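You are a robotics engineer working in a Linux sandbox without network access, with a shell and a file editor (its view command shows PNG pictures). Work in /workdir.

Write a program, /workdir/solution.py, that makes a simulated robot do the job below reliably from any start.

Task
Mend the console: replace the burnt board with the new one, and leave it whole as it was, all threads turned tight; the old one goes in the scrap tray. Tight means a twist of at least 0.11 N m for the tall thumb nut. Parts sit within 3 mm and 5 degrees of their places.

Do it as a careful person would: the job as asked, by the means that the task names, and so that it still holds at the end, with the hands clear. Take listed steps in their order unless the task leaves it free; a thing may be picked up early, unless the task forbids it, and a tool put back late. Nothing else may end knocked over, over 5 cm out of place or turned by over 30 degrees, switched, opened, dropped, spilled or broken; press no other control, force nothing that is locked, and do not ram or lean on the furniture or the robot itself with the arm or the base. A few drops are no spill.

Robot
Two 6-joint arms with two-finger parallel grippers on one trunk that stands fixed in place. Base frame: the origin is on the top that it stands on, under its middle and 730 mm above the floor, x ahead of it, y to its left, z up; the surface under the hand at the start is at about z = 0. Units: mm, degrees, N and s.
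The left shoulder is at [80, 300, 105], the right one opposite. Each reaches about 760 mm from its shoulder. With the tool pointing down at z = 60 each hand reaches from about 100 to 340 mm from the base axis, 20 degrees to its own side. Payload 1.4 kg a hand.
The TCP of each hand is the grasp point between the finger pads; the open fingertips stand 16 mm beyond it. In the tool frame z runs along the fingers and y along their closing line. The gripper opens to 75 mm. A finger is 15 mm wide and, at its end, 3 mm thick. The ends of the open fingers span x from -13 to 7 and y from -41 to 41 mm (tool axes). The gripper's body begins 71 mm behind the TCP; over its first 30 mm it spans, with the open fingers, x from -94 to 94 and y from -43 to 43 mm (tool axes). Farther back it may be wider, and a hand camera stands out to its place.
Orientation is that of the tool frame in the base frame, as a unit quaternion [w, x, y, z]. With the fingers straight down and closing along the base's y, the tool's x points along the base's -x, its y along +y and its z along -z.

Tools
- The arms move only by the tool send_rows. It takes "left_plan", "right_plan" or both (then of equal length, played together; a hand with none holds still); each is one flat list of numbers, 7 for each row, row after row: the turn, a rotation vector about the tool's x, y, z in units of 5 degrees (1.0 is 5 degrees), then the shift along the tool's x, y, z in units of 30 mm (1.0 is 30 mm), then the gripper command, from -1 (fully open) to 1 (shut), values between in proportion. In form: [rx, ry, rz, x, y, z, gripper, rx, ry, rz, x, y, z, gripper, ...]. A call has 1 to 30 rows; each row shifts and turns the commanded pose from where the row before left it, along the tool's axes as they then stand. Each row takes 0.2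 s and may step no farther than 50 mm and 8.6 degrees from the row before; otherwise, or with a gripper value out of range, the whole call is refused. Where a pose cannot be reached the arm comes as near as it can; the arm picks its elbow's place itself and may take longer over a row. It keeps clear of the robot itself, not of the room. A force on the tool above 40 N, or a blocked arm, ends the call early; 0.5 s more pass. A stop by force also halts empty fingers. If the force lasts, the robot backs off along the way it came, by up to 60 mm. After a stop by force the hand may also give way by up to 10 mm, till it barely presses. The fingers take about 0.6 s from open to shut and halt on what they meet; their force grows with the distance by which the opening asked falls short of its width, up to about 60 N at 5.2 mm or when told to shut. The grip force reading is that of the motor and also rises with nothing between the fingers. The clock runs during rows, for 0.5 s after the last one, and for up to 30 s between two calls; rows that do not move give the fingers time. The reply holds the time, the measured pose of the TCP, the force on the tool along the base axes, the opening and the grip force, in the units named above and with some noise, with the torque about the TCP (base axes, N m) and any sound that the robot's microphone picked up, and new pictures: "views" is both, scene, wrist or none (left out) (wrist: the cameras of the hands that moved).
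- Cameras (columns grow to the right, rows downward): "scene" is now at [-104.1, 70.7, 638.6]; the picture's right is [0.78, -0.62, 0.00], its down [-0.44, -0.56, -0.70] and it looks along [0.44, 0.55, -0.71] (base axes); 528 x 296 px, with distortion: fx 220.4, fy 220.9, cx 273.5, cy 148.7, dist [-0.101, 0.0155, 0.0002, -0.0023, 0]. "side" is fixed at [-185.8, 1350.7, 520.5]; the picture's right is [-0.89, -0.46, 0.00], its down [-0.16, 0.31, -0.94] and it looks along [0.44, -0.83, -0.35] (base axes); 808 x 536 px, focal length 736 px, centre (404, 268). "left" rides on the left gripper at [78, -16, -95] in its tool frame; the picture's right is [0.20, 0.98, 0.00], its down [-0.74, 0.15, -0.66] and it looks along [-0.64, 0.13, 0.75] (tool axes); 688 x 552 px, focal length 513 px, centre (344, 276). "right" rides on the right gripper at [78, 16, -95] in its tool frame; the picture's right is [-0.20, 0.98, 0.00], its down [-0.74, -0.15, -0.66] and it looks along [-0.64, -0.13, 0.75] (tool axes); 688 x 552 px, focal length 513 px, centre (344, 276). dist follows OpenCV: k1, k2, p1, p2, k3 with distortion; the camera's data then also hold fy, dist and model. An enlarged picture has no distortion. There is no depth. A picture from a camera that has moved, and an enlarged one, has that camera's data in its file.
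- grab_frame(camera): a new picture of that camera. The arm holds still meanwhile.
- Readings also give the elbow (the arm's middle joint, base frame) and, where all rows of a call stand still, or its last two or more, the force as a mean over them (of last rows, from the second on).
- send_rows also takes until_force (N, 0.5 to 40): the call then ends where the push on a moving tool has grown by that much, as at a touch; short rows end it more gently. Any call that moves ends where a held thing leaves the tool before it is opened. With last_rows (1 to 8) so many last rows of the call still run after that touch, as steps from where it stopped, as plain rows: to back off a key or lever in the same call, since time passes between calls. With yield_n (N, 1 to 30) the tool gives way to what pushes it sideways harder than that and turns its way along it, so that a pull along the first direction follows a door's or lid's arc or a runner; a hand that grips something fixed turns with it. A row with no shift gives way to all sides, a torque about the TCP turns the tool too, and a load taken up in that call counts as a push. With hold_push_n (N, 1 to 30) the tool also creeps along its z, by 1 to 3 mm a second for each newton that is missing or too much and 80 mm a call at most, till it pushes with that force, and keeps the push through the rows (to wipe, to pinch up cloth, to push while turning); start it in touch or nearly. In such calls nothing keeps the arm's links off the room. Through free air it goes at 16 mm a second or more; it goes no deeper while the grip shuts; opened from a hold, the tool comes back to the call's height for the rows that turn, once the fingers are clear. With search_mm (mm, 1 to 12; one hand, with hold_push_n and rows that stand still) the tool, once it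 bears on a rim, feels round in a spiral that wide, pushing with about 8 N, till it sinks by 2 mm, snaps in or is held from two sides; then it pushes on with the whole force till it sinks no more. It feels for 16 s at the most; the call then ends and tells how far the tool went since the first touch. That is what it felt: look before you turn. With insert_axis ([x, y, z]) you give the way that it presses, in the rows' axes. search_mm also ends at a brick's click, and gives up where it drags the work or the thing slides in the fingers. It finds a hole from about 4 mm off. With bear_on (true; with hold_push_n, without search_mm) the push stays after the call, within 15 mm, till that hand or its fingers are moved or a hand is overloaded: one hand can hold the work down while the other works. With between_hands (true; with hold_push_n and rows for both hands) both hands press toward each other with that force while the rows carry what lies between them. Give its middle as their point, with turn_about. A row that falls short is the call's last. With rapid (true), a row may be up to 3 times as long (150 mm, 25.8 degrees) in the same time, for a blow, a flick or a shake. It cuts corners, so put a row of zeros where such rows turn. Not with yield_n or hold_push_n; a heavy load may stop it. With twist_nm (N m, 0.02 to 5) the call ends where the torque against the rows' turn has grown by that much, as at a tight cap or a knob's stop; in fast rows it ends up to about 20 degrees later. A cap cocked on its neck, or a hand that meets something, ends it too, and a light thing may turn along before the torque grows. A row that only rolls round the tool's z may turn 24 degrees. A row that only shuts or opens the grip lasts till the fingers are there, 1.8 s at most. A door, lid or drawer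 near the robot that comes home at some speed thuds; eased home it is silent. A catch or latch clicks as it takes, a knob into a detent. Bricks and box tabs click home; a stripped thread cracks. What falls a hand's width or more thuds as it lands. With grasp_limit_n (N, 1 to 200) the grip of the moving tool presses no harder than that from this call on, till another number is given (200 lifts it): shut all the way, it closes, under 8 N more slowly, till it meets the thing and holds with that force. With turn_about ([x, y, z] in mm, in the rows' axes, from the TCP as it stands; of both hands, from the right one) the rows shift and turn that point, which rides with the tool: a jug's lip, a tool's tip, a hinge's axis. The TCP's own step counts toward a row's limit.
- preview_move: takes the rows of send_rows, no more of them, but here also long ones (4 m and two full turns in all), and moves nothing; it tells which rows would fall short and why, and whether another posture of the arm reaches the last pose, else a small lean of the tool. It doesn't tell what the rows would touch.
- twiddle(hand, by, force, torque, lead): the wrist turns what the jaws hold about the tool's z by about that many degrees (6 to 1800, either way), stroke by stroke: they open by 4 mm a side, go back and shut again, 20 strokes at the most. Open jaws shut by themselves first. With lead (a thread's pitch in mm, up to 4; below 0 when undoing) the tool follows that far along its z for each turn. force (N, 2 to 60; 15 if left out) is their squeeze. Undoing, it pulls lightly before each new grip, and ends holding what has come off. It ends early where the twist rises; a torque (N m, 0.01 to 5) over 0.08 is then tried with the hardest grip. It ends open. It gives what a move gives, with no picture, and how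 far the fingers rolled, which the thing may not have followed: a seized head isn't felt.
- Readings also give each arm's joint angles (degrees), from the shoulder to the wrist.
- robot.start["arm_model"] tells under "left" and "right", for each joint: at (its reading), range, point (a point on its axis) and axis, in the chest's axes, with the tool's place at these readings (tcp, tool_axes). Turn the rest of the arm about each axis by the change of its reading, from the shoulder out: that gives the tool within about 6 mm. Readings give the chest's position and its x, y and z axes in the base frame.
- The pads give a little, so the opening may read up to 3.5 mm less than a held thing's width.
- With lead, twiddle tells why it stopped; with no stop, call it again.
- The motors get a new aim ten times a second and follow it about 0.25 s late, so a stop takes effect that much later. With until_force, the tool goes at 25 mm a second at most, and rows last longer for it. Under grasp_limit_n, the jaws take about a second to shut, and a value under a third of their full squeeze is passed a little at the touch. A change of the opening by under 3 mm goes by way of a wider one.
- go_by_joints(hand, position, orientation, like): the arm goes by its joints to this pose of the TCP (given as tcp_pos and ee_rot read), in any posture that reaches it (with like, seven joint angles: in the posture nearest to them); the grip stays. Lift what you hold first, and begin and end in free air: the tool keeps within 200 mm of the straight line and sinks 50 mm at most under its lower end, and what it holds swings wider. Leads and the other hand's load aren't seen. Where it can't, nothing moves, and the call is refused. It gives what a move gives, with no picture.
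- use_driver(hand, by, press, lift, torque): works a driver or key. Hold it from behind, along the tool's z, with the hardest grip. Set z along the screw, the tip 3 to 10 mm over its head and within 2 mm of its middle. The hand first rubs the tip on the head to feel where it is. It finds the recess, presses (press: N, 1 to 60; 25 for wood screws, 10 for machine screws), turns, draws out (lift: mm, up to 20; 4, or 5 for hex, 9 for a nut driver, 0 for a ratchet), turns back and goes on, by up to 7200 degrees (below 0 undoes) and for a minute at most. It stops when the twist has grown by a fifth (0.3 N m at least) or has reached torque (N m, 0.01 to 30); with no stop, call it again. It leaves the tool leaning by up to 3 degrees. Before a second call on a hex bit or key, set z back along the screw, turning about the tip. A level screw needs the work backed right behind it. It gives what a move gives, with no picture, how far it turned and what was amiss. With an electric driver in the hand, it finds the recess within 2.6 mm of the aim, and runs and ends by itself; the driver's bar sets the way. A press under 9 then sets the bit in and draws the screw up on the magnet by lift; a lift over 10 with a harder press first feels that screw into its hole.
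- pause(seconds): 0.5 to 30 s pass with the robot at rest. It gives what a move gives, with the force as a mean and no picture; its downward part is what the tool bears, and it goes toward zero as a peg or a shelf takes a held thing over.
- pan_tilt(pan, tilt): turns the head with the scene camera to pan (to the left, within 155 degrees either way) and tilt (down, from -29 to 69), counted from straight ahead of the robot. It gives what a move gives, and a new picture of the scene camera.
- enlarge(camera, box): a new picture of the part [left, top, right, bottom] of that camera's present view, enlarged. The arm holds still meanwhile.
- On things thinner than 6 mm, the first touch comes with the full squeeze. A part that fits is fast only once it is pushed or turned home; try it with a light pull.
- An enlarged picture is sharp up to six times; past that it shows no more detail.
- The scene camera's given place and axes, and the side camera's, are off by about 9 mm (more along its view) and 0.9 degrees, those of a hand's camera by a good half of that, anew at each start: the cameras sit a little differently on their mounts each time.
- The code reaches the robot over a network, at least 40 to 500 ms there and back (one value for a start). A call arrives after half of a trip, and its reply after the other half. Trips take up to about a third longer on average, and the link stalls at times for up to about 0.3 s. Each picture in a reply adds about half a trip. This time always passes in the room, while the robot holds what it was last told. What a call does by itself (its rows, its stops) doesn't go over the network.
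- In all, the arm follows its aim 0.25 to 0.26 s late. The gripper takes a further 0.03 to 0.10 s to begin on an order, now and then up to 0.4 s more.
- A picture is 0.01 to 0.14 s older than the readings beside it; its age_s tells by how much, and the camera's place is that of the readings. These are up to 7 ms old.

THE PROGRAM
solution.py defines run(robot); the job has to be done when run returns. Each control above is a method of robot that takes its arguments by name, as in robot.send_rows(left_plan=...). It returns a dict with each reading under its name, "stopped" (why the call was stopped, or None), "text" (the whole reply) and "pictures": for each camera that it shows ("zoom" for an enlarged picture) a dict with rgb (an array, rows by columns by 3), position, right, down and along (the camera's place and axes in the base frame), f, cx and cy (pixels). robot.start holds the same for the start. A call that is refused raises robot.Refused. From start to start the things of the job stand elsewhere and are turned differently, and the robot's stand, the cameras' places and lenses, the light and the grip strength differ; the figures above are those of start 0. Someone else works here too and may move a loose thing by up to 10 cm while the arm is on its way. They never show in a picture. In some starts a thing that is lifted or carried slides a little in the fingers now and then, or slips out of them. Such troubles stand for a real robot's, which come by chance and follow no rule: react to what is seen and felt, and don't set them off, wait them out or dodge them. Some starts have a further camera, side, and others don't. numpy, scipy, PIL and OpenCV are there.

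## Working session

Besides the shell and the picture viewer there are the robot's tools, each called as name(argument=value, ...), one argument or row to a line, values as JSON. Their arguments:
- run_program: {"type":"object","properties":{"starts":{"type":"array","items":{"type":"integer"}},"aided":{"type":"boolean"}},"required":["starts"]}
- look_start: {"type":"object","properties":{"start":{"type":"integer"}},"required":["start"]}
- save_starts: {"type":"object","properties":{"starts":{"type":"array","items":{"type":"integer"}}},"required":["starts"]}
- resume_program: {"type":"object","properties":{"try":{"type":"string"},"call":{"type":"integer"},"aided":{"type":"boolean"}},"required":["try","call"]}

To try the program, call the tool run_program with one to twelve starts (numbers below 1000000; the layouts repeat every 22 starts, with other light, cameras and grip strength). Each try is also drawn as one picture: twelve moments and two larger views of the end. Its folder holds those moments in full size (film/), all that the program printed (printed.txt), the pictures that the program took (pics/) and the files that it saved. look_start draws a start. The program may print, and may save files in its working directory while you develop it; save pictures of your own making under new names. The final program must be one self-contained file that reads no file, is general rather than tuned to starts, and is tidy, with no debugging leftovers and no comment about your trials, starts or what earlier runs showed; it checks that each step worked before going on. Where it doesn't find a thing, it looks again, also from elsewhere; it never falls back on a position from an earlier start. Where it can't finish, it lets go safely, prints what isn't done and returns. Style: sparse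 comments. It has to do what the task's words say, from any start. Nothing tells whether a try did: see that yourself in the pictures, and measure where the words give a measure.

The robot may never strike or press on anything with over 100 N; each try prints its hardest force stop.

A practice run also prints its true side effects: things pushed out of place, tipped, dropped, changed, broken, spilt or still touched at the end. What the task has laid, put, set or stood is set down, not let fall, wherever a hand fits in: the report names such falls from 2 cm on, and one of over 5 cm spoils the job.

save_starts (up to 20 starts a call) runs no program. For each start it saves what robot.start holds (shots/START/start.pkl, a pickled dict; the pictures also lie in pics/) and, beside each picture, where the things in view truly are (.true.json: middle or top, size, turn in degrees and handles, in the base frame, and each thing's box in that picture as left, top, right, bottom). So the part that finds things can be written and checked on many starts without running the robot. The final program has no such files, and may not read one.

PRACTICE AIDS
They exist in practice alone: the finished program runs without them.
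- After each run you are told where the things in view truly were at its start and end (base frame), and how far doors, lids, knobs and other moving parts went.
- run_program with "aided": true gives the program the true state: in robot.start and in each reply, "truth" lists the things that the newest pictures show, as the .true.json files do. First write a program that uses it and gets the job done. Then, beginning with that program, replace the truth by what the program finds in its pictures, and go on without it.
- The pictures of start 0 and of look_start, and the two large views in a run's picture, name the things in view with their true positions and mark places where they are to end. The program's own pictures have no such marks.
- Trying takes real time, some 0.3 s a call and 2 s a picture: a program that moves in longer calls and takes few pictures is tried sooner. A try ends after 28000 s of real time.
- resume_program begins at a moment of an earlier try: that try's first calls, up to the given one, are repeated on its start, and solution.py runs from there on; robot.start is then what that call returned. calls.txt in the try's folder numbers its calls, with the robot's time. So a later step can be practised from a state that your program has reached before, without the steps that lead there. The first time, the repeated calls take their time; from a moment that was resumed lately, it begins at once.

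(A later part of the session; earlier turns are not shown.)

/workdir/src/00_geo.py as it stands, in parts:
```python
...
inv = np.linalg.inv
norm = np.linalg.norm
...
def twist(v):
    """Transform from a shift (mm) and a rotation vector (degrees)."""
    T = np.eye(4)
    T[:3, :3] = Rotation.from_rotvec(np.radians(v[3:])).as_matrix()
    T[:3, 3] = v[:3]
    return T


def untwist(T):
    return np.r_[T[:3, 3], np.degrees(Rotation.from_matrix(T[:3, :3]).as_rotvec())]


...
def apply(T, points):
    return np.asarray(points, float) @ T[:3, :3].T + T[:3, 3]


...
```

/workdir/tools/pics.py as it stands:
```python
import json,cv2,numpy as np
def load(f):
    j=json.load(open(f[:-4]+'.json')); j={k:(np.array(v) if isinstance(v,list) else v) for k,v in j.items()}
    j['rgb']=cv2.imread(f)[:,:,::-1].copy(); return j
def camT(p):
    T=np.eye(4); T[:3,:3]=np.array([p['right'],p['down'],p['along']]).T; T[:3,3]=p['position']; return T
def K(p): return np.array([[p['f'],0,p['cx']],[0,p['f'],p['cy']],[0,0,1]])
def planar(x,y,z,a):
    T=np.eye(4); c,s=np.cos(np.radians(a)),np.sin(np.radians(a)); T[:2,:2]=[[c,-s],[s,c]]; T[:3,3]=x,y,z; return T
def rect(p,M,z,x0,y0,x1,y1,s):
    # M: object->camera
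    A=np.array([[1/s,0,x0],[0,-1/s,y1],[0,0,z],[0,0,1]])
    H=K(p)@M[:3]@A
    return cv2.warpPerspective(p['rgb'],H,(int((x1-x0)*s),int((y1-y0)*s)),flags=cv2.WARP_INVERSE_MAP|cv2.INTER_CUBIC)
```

View /workdir/view/a.png

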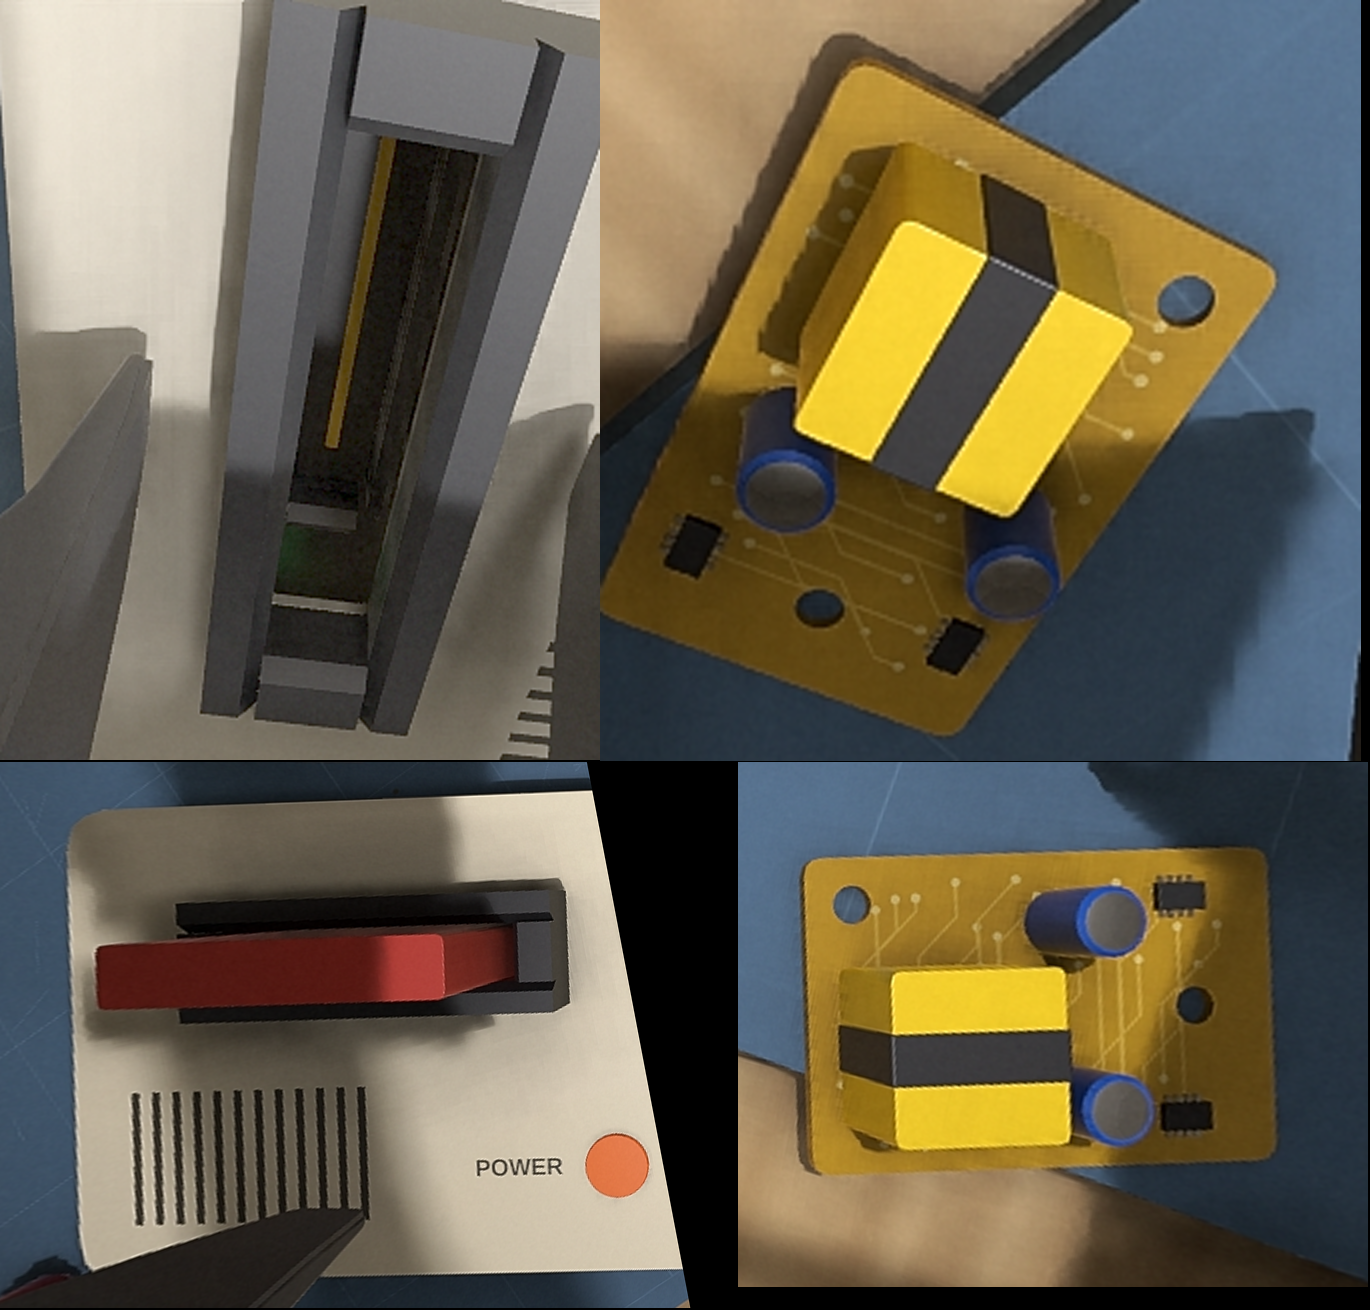

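```bash
cd /workdir; cat > src/10_solids.py <<'E'


# Shapes and colours

COLOURS = {
    'mat': (62, 88, 116), 'cream': (215, 200, 170), 'red': (150, 45, 40), 'orange': (240, 115, 50),
    'yellow': (215, 165, 30), 'amber': (160, 112, 25), 'green': (35, 100, 48), 'dark': (40, 40, 42),
    'blue': (30, 50, 130), 'navy': (35, 35, 70), 'grey': (110, 105, 100), 'brown': (85, 55, 32),
    'wood': (180, 140, 95),
}
NAMES = list(COLOURS)
TO_FEATURES = np.array([[0.15, 0.15, 0.15], [0.707, 0, -0.707], [-0.408, 0.816, -0.408]], np.float32)


def features(rgb):
    """A damped log brightness and two log colour ratios."""
    return np.log(np.asarray(rgb, np.float32) + 6) @ TO_FEATURES.T


PALETTE = features(list(COLOURS.values()))


class Solid:
    """A convex body between two rings of corners."""

    def __init__(self, low, high, colour, edged=True):
        corners = np.r_[low, high]
        self.planes = np.unique(ConvexHull(corners).equations.round(6), axis=0)
        self.middle = corners.mean(0)
        self.radius = norm(corners - self.middle, axis=1).max()
        self.colour, self.corners = NAMES.index(colour), corners
        self.edges = []
        if edged:
            self.edges = [*zip(high, np.roll(high, 1, 0))]
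            if norm(high[0] - low[0]) > 0.5:
                self.edges += [*zip(low, np.roll(low, 1, 0)), *zip(low, high)]


def ring(x0, x1, y0, y1, z, r=0.0):
    if not r:
        return np.array([[x1, y1, z], [x0, y1, z], [x0, y0, z], [x1, y0, z]], float)
    centres = ring(x0 + r, x1 - r, y0 + r, y1 - r, z)
    angles = np.radians(np.arange(4)[:, None] * 90 + np.linspace(0, 90, 5))
    return (centres[:, None] + r * np.stack([np.cos(angles), np.sin(angles), 0 * angles], 2)).reshape(-1, 3)


def box(x0, x1, y0, y1, z0, z1, colour, r=0.0, edged=True):
    return Solid(ring(x0, x1, y0, y1, z0, r), ring(x0, x1, y0, y1, z1, r), colour, edged)


def disc(x, y, r, z0, z1, colour, edged=True):
    angles = np.radians(np.arange(0, 360, 15))
    rim = np.c_[x + 1.006 * r * np.cos(angles), y + 1.006 * r * np.sin(angles), 0 * angles]
    return Solid(rim + [0, 0, z0], rim + [0, 0, z1], colour, edged)


class Shape:
    def __init__(self, solids, spacing=2.0):
        self.solids = solids
        self.corners = np.concatenate([s.corners for s in solids])
        samples = [np.zeros((0, 7))]
        for index, solid in enumerate(solids):
            for a, b in solid.edges:
                length = norm(b - a)
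                if length > 0.05:
                    n = max(1, round(length / spacing))
                    along = (np.arange(n)[:, None] + 0.5) / n
                    samples.append(np.c_[a + along * (b - a), np.tile([*(b - a) / length, index], (n, 1))])
        samples = np.concatenate(samples)
        self.points, self.tangents, self.owners = samples[:, :3], samples[:, 3:6], samples[:, 6].astype(int)


def cast(rays, placed):
    """First hits of unit rays from the camera on (shape, pose in the camera) pairs."""
    n = len(rays)
    depth, normal = np.full(n, 1e6), np.zeros((n, 3))
    colour, item, owner = np.zeros(n, int), np.full(n, -1), np.full(n, -1)
    for number, (shape, pose) in enumerate(placed):
        eye, ways = inv(pose)[:3, 3], rays @ pose[:3, :3]
        for index, solid in enumerate(shape.solids):
            offset = solid.middle - eye
            near = np.flatnonzero((ways @ offset) ** 2 > offset @ offset - solid.radius ** 2)
            slope = ways[near] @ solid.planes[:, :3].T + 1e-12
            reach = -(solid.planes[:, :3] @ eye + solid.planes[:, 3]) / slope
            entries = np.where(slope < 0, reach, -1e9)
            entry = entries.max(1)
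            hit = (entry < np.where(slope > 0, reach, 1e9).min(1)) & (entry > 0) & (entry < depth[near])
            near = near[hit]
            depth[near], colour[near], item[near], owner[near] = entry[hit], solid.colour, number, index
            normal[near] = solid.planes[entries[hit].argmax(1), :3] @ pose[:3, :3].T
    return depth, normal, colour, item, owner
E
cat > src/20_view.py <<'E'


# Seeing

class View:
    """One picture with the camera's pose in the base frame."""

    def __init__(self, picture, pose=None):
        self.rgb, self.f = picture['rgb'], picture['f']
        self.centre = np.array([picture['cx'], picture['cy']]) - 0.5
        self.size = np.array(self.rgb.shape[1::-1])
        self.pose = camera_pose(picture) if pose is None else pose
        self.features = features(cv2.GaussianBlur(self.rgb.astype(np.float32), (0, 0), 0.9))
        self.hidden = np.zeros(self.rgb.shape[:2], bool)

    def project(self, points):
        return points[..., :2] / np.maximum(points[..., 2:], 1) * self.f + self.centre

    def rays(self, pixels):
        rays = np.c_[(pixels - self.centre) / self.f, np.ones(len(pixels))]
        return rays / norm(rays, axis=1)[:, None]

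    def ground(self, pixels, z, pose=None):
        pose = self.pose if pose is None else pose
        ways = self.rays(pixels) @ pose[:3, :3].T
        return pose[:3, 3] + ways * ((z - pose[2, 3]) / np.minimum(ways[:, 2], -0.05))[:, None]

    def shows(self, pixels, margin=3):
        inside = ((pixels >= margin) & (pixels < self.size - 1 - margin)).all(-1)
        x, y = np.clip(pixels, 0, self.size - 1).astype(int).T
        return inside & ~self.hidden[y.T, x.T]


def camera_pose(picture):
    T = np.eye(4)
    T[:3, :3] = Rotation.from_matrix(np.c_[picture['right'], picture['down'], picture['along']]).as_matrix()
    T[:3, 3] = picture['position']
    return T


def visible_edges(view, shape, pose, others=()):
    """The shape's edge points that the view should show, each with the colour step across it."""
    points = apply(pose, shape.points)
    pixels = view.project(points)
    ahead = view.project(points + 0.1 * shape.tangents @ pose[:3, :3].T) - pixels
    keep = np.flatnonzero(view.shows(pixels) & (norm(ahead, axis=1) > 1e-4))
    across = (ahead[keep] / norm(ahead[keep], axis=1)[:, None])[:, ::-1] * [1, -1]
    sides = np.r_[pixels[keep] + 1.5 * across, pixels[keep] - 1.5 * across]
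    depth, normal, colour, item, owner = (
        a.reshape(2, len(keep), *a.shape[1:]) for a in cast(view.rays(sides), [(shape, pose), *others]))
    beyond = depth - norm(points[keep], axis=1)
    own = ((item == 0) & (owner == shape.owners[keep]) & (abs(beyond) < 3)).any(0) & (beyond > -3).all(0)
    up = np.where(item < 0, 1, normal @ view.pose[2, :3])
    shaded = PALETTE[colour] + np.log(0.6 + 0.4 * np.clip(up, 0, 1))[..., None] * [0.45, 0, 0]
    crease = (colour[0] == colour[1]) & ((normal[0] * normal[1]).sum(1) < 0.7) & (colour[0] != NAMES.index('dark'))
    good = own & ((colour[0] != colour[1]) | crease)
    step = np.where(crease[:, None], 0, shaded[0] - shaded[1])
    return keep[good], across[good], step[good]


def find_edges(view, pixels, across, step, reach):
    """The three strongest fitting edges along each normal: offsets (px) and strengths."""
    offsets = np.arange(-reach - 2, reach + 3)
    line = (pixels[:, None] + offsets[:, None] * across[:, None]).astype(np.float32)
    profile = cv2.remap(view.features, line[..., 0], line[..., 1], cv2.INTER_LINEAR, borderMode=cv2.BORDER_REPLICATE)
    slope = profile[:, 2:] - profile[:, :-2]
    size = norm(step, axis=1)[:, None]
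    score = np.where(size > 0, np.einsum('nsc,nc->ns', slope, step) / np.maximum(size, 0.3) ** 2, abs(slope[..., 0]) / 0.25)
    left, mid, right = score[:, :-2], score[:, 1:-1], score[:, 2:]
    peaks = np.where((mid > left) & (mid >= right) & (mid > 0.07) & view.shows(line[:, 2:-2], 1), mid, 0)
    best = np.argsort(-peaks, 1)[:, :3]
    fine = offsets[2:-2] + (left - right) / np.minimum(2 * (left - 2 * mid + right), -1e-6)
    return np.take_along_axis(fine, best, 1), np.minimum(np.take_along_axis(peaks, best, 1), 0.35) / 0.35


def pixel_jacobian(view, pose, points):
    """Pixels per mm and degree of a small motion in the points' own frame."""
    x, y, z = apply(pose, points).T
    lens = view.f / z[:, None, None] * np.array([[z ** 0, 0 * z, -x / z], [0 * z, z ** 0, -y / z]]).transpose(2, 0, 1)
    shift = lens @ pose[:3, :3]
    return np.concatenate([shift, np.radians(np.cross(points[:, None], shift))], 2)


class Fit:
    def __init__(self, pose, information, share, count):
        self.pose, self.information, self.share, self.count = pose, information, share, count


def fit_edges(view, shape, pose, spread, others=(), reaches=(12, 6, 3)):
    """Refines the shape's pose in the camera; spread says how far it may be off, along its own axes."""
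    start, stiffness = pose, np.diag(1 / np.square(spread, dtype=float))
    for reach in reaches:
        index, across, step = visible_edges(view, shape, pose, others)
        if len(index) < 12:
            return Fit(start, stiffness * 0, 0.0, 0)
        points = shape.points[index]
        origin = view.project(apply(pose, points))
        offsets, strengths = find_edges(view, origin, across, step, reach)
        for scale in np.geomspace(0.6 * reach, max(0.8, 0.2 * reach), 6):
            misses = offsets - ((view.project(apply(pose, points)) - origin) * across).sum(1)[:, None]
            weights = strengths / (1 + (misses / scale) ** 2) ** 2
            pick = np.arange(len(index)), weights.argmax(1)
            miss, weight = misses[pick], weights[pick] * 0.3 / scale
            J = np.einsum('nk,nkj->nj', across, pixel_jacobian(view, pose, points))
            information = J.T * weight @ J
            pull = J.T * weight @ miss - stiffness @ untwist(inv(start) @ pose)
            pose = pose @ twist(np.linalg.solve(information + stiffness, pull))
    matched = (abs(miss) < 1.3) & (strengths[pick] > 0)
    return Fit(pose, information, matched.mean(), int(matched.sum()))
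E
cat > tools/dev.py <<'E'
import sys,os,pickle,glob,json
sys.path.insert(0,'/workdir/tools')
for f in sorted(glob.glob('/workdir/src/*.py')): exec(compile(open(f).read(),f,'exec'))
from pics import load,rect
np.set_printoptions(precision=2,suppress=True,linewidth=200)
def overlay(view,shape,pose,others=(),g=.7,im=None,s=1):
    if im is None: im=cv2.resize((255*(view.rgb/255.)**g).astype(np.uint8),None,fx=s,fy=s,interpolation=cv2.INTER_CUBIC)
    idx,ac,st=visible_edges(view,shape,pose,others)
    if len(idx):
      px=view.project(apply(pose,shape.points[idx])); o,w=find_edges(view,px,ac,st,3); ok=((abs(o)<1.3)&(w>0)).any(1)
      for p,k in zip(px,ok): cv2.circle(im,tuple(np.round(((p+.5)*s-.5)*8).astype(int).tolist()),8,(0,255,0) if k else (255,0,255),-1,cv2.LINE_AA,3)
    return im
def grid(ims,cols,out='/workdir/view/a.png',w=None):
    if w: ims=[cv2.resize(i,(w,int(i.shape[0]*w/i.shape[1])),interpolation=cv2.INTER_AREA) for i in ims]
    h=max(i.shape[0] for i in ims); w=max(i.shape[1] for i in ims); W=np.zeros((h*((len(ims)+cols-1)//cols),w*cols,3),np.uint8)
    for k,i in enumerate(ims): W[h*(k//cols):h*(k//cols)+i.shape[0],w*(k%cols):w*(k%cols)+i.shape[1]]=i
    cv2.imwrite(out,W[:,:,::-1])
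def fit_params(build,par,free,views,poses,spread,others=None,reaches=(6,4,3,2),psig=3.,extra=None):
    """Joint edge fit of shape parameters and poses. build(par,i)->solids"""
    par=dict(par); p0=dict(par); poses=list(poses); P0=list(poses); n=len(views); m=len(free)
    for reach in reaches:
        H=np.zeros((m+6*n,m+6*n)); g=np.zeros(m+6*n); tot=[]
        for i,v in enumerate(views):
            if i==0 or extra:
                S=Shape(build(par,i)); cor=[s.corners for s in S.solids]; dS=[]
                for k in free:
                    so=build(dict(par,**{k:par[k]+.01}),i); D=[]
                    for a,b in zip(S.solids,so):
                        for (a0,a1),(b0,b1) in zip(a.edges,b.edges):
                            L=norm(a1-a0)
                            if L>.05:
                                q=max(1,round(L/2.)); t=(np.arange(q)[:,None]+.5)/q; D.append(((b0-a0)*(1-t)+(b1-a1)*t)/.01)
                    dS.append(np.concatenate(D))
                dS=np.stack(dS,2)
            idx,ac,st=visible_edges(v,S,poses[i],others(i,poses[i]) if others else ())
            if len(idx)<5: tot.append(0); H[m+6*i:m+6*i+6,m+6*i:m+6*i+6]+=np.eye(6); continue
            pts=S.points[idx]; o,w=find_edges(v,v.project(apply(poses[i],pts)),ac,st,reach)
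            W=w/(1+(o/(.5*reach))**2)**2; pk=np.arange(len(idx)),W.argmax(1); o=o[pk]; W=W[pk]; tot.append(((abs(o)<1)&(W>0)).mean())
            J=np.einsum('nk,nkj->nj',ac,pixel_jacobian(v,poses[i],pts)); Jp=np.einsum('nj,njk->nk',J[:,:3],dS[idx])
            A=np.c_[Jp,J]; ii=np.r_[:m,m+6*i:m+6*i+6]
            H[np.ix_(ii,ii)]+=A.T*W@A; g[ii]+=A.T*W@o
            k=1/np.square(spread,dtype=float); H[ii[m:],ii[m:]]+=k; g[ii[m:]]-=k*untwist(inv(P0[i])@poses[i])
        H[range(m),range(m)]+=1/psig**2; g[:m]-=np.array([par[k]-p0[k] for k in free])/psig**2
        x=np.linalg.solve(H,g)
        for j,k in enumerate(free): par[k]+=x[j]
        poses=[P@twist(x[m+6*i:m+6*i+6]) for i,P in enumerate(poses)]
    sd=np.sqrt(np.diag(inv(H)))
    print(', '.join(f'{k}={par[k]:.2f}({sd[j]:.2f})' for j,k in enumerate(free))); print('share',np.array(tot))
    return par,poses
def logs(run):
    """picture file -> log entry (matched by content)"""
    L=pickle.load(open(f'/workdir/runs/{run}/log.pkl','rb')); out={}
    for f in sorted(glob.glob(f'/workdir/runs/{run}/pics/*_left.png')+glob.glob(f'/workdir/runs/{run}/pics/*_right.png')):
        p=load(f); c=f.split('_')[-1][:-4]
        for l in L:
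            if c in l.get('pictures',{}) and np.array_equal(l['pictures'][c]['rgb'][:20],p['rgb'][:20]): out[os.path.basename(f)[:-4]]=l
    return out
E
cat > /tmp/t.py <<'E'
exec(open('/workdir/tools/dev.py').read())
P='runs/011_start4/pics/'
ims=[]
for f in ['040_right','043_right','047_right','029_left','033_left','035_left']:
    im=load(P+f+'.png')['rgb']; ims.append((255*(im[150:]/255.)**.45).astype(np.uint8))
grid(ims,2)
E
python3 /tmp/t.py
```

```text
(no output)
```

View /workdir/view/a.png

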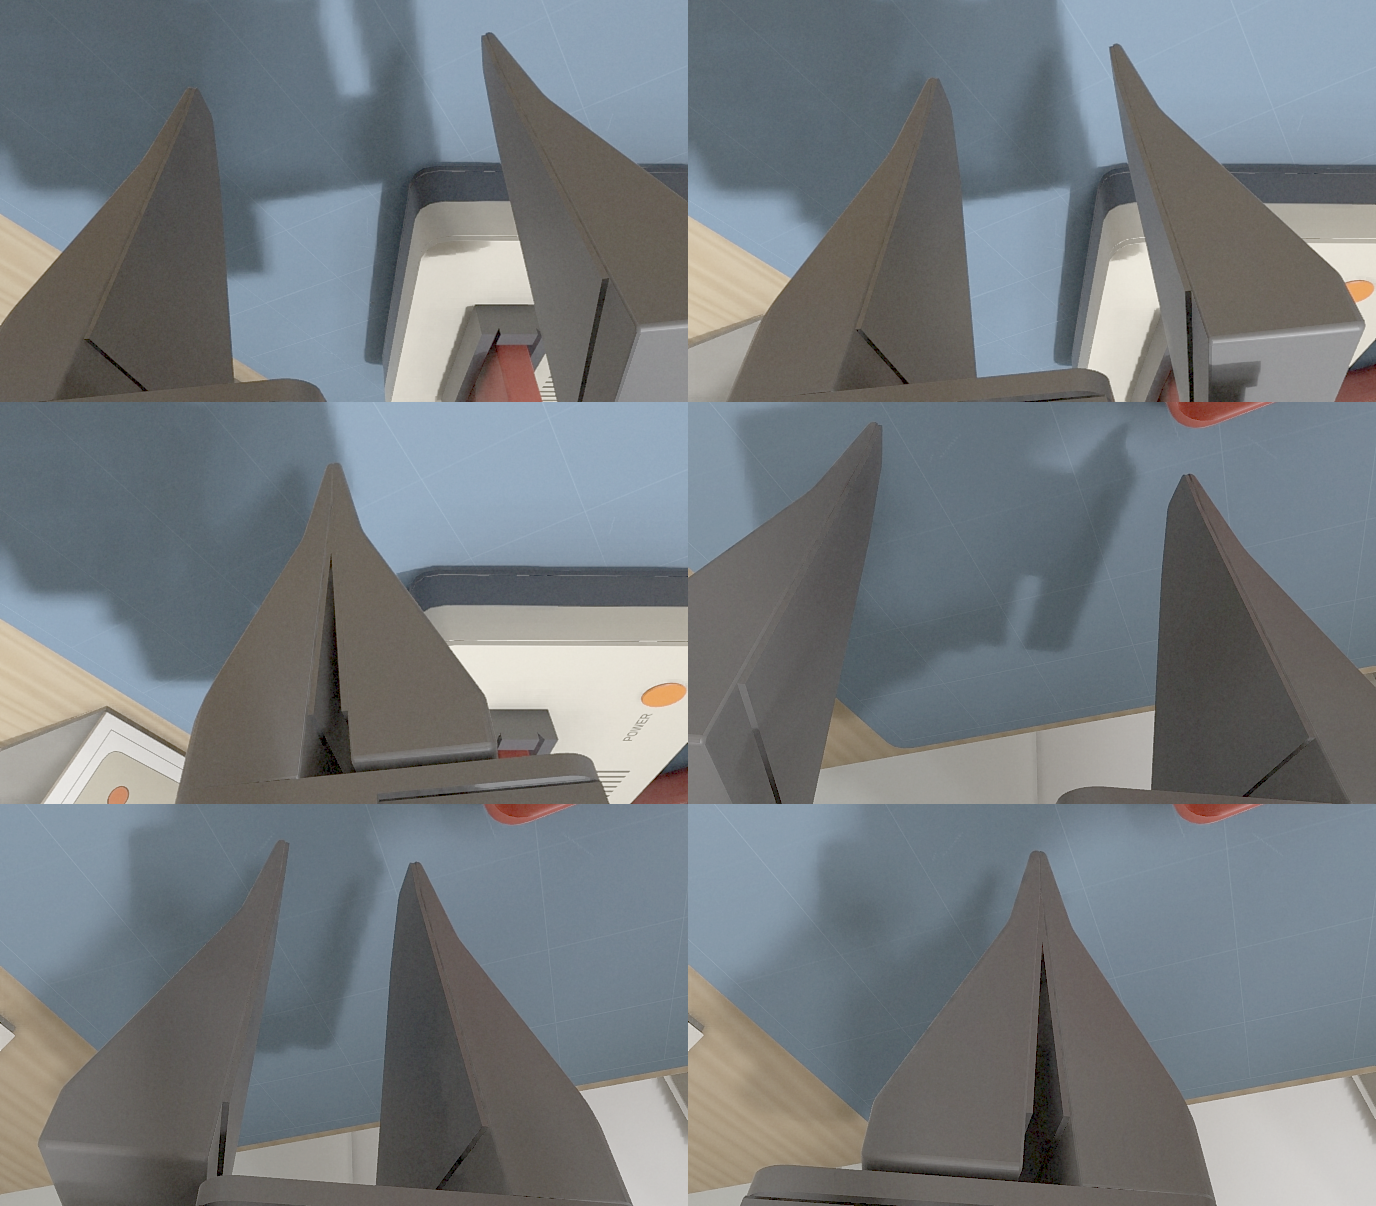

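```bash
cd /workdir; ls -la . src tools runs view | head -150
```

```text
.:
total 52
drwxr-xr-x  9 agent agent 4096 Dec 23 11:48 .
drwxr-xr-x 22 root  root  4096 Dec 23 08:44 ..
drwxr-xr-x  2 agent agent 4096 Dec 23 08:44 pics
drwxr-xr-x 12 agent agent 4096 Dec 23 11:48 runs
drwxr-xr-x 24 agent agent 4096 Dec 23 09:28 shots
-rw-r--r--  1 agent agent 8719 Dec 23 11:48 solution.py
drwxr-xr-x  2 agent agent 4096 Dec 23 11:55 src
drwxr-xr-x  3 agent agent 4096 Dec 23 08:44 start0
drwxr-xr-x  2 agent agent 4096 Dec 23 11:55 tools
drwxr-xr-x  2 agent agent 4096 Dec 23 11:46 view

runs:
total 48
drwxr-xr-x 12 agent agent 4096 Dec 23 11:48 .
drwxr-xr-x  9 agent agent 4096 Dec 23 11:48 ..
drwxr-xr-x  4 agent agent 4096 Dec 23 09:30 003_start0
drwxr-xr-x  4 agent agent 4096 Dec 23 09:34 004_start0
drwxr-xr-x  4 agent agent 4096 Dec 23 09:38 005_start0
drwxr-xr-x  4 agent agent 4096 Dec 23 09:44 006_start0
drwxr-xr-x  4 agent agent 4096 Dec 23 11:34 007_start0
drwxr-xr-x  4 agent agent 4096 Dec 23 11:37 008_start0
drwxr-xr-x  4 agent agent 4096 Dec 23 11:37 008_start4
drwxr-xr-x  4 agent agent 4096 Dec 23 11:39 009_start0
drwxr-xr-x  4 agent agent 4096 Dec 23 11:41 010_start4
drwxr-xr-x  4 agent agent 4096 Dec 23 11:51 011_start4

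src:
total 24
drwxr-xr-x 2 agent agent 4096 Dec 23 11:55 .
drwxr-xr-x 9 agent agent 4096 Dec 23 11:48 ..
-rw-r--r-- 1 agent agent 1098 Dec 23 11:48 00_geo.py
-rw-r--r-- 1 agent agent 3982 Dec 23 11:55 10_solids.py
-rw-r--r-- 1 agent agent 5703 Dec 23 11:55 20_view.py

tools:
total 56
drwxr-xr-x 2 agent agent 4096 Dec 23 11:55 .
drwxr-xr-x 9 agent agent 4096 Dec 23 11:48 ..
-rw-r--r-- 1 agent agent 5140 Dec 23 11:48 arm0.py
-rw-r--r-- 1 agent agent 2444 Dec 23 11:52 ba.py
-rw-r--r-- 1 agent agent 1916 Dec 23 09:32 base0.py
-rw-r--r-- 1 agent agent  982 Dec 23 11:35 base1.py
-rw-r--r-- 1 agent agent 3831 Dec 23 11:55 dev.py
-rw-r--r-- 1 agent agent 1339 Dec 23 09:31 kin.py
-rw-r--r-- 1 agent agent  782 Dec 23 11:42 pics.py
-rw-r--r-- 1 agent agent 1169 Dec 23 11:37 plot.py
-rw-r--r-- 1 agent agent  614 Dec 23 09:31 sheet.py
-rw-r--r-- 1 agent agent  315 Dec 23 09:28 truth.py
-rw-r--r-- 1 agent agent 2077 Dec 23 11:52 vias.py

view:
total 3736
drwxr-xr-x 2 agent agent    4096 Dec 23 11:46 .
drwxr-xr-x 9 agent agent    4096 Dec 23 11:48 ..
-rw-r--r-- 1 agent agent 2033818 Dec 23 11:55 a.png
-rw-r--r-- 1 agent agent 1770177 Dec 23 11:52 b.png
-rw-r--r-- 1 agent agent    8099 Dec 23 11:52 ba.pkl
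```

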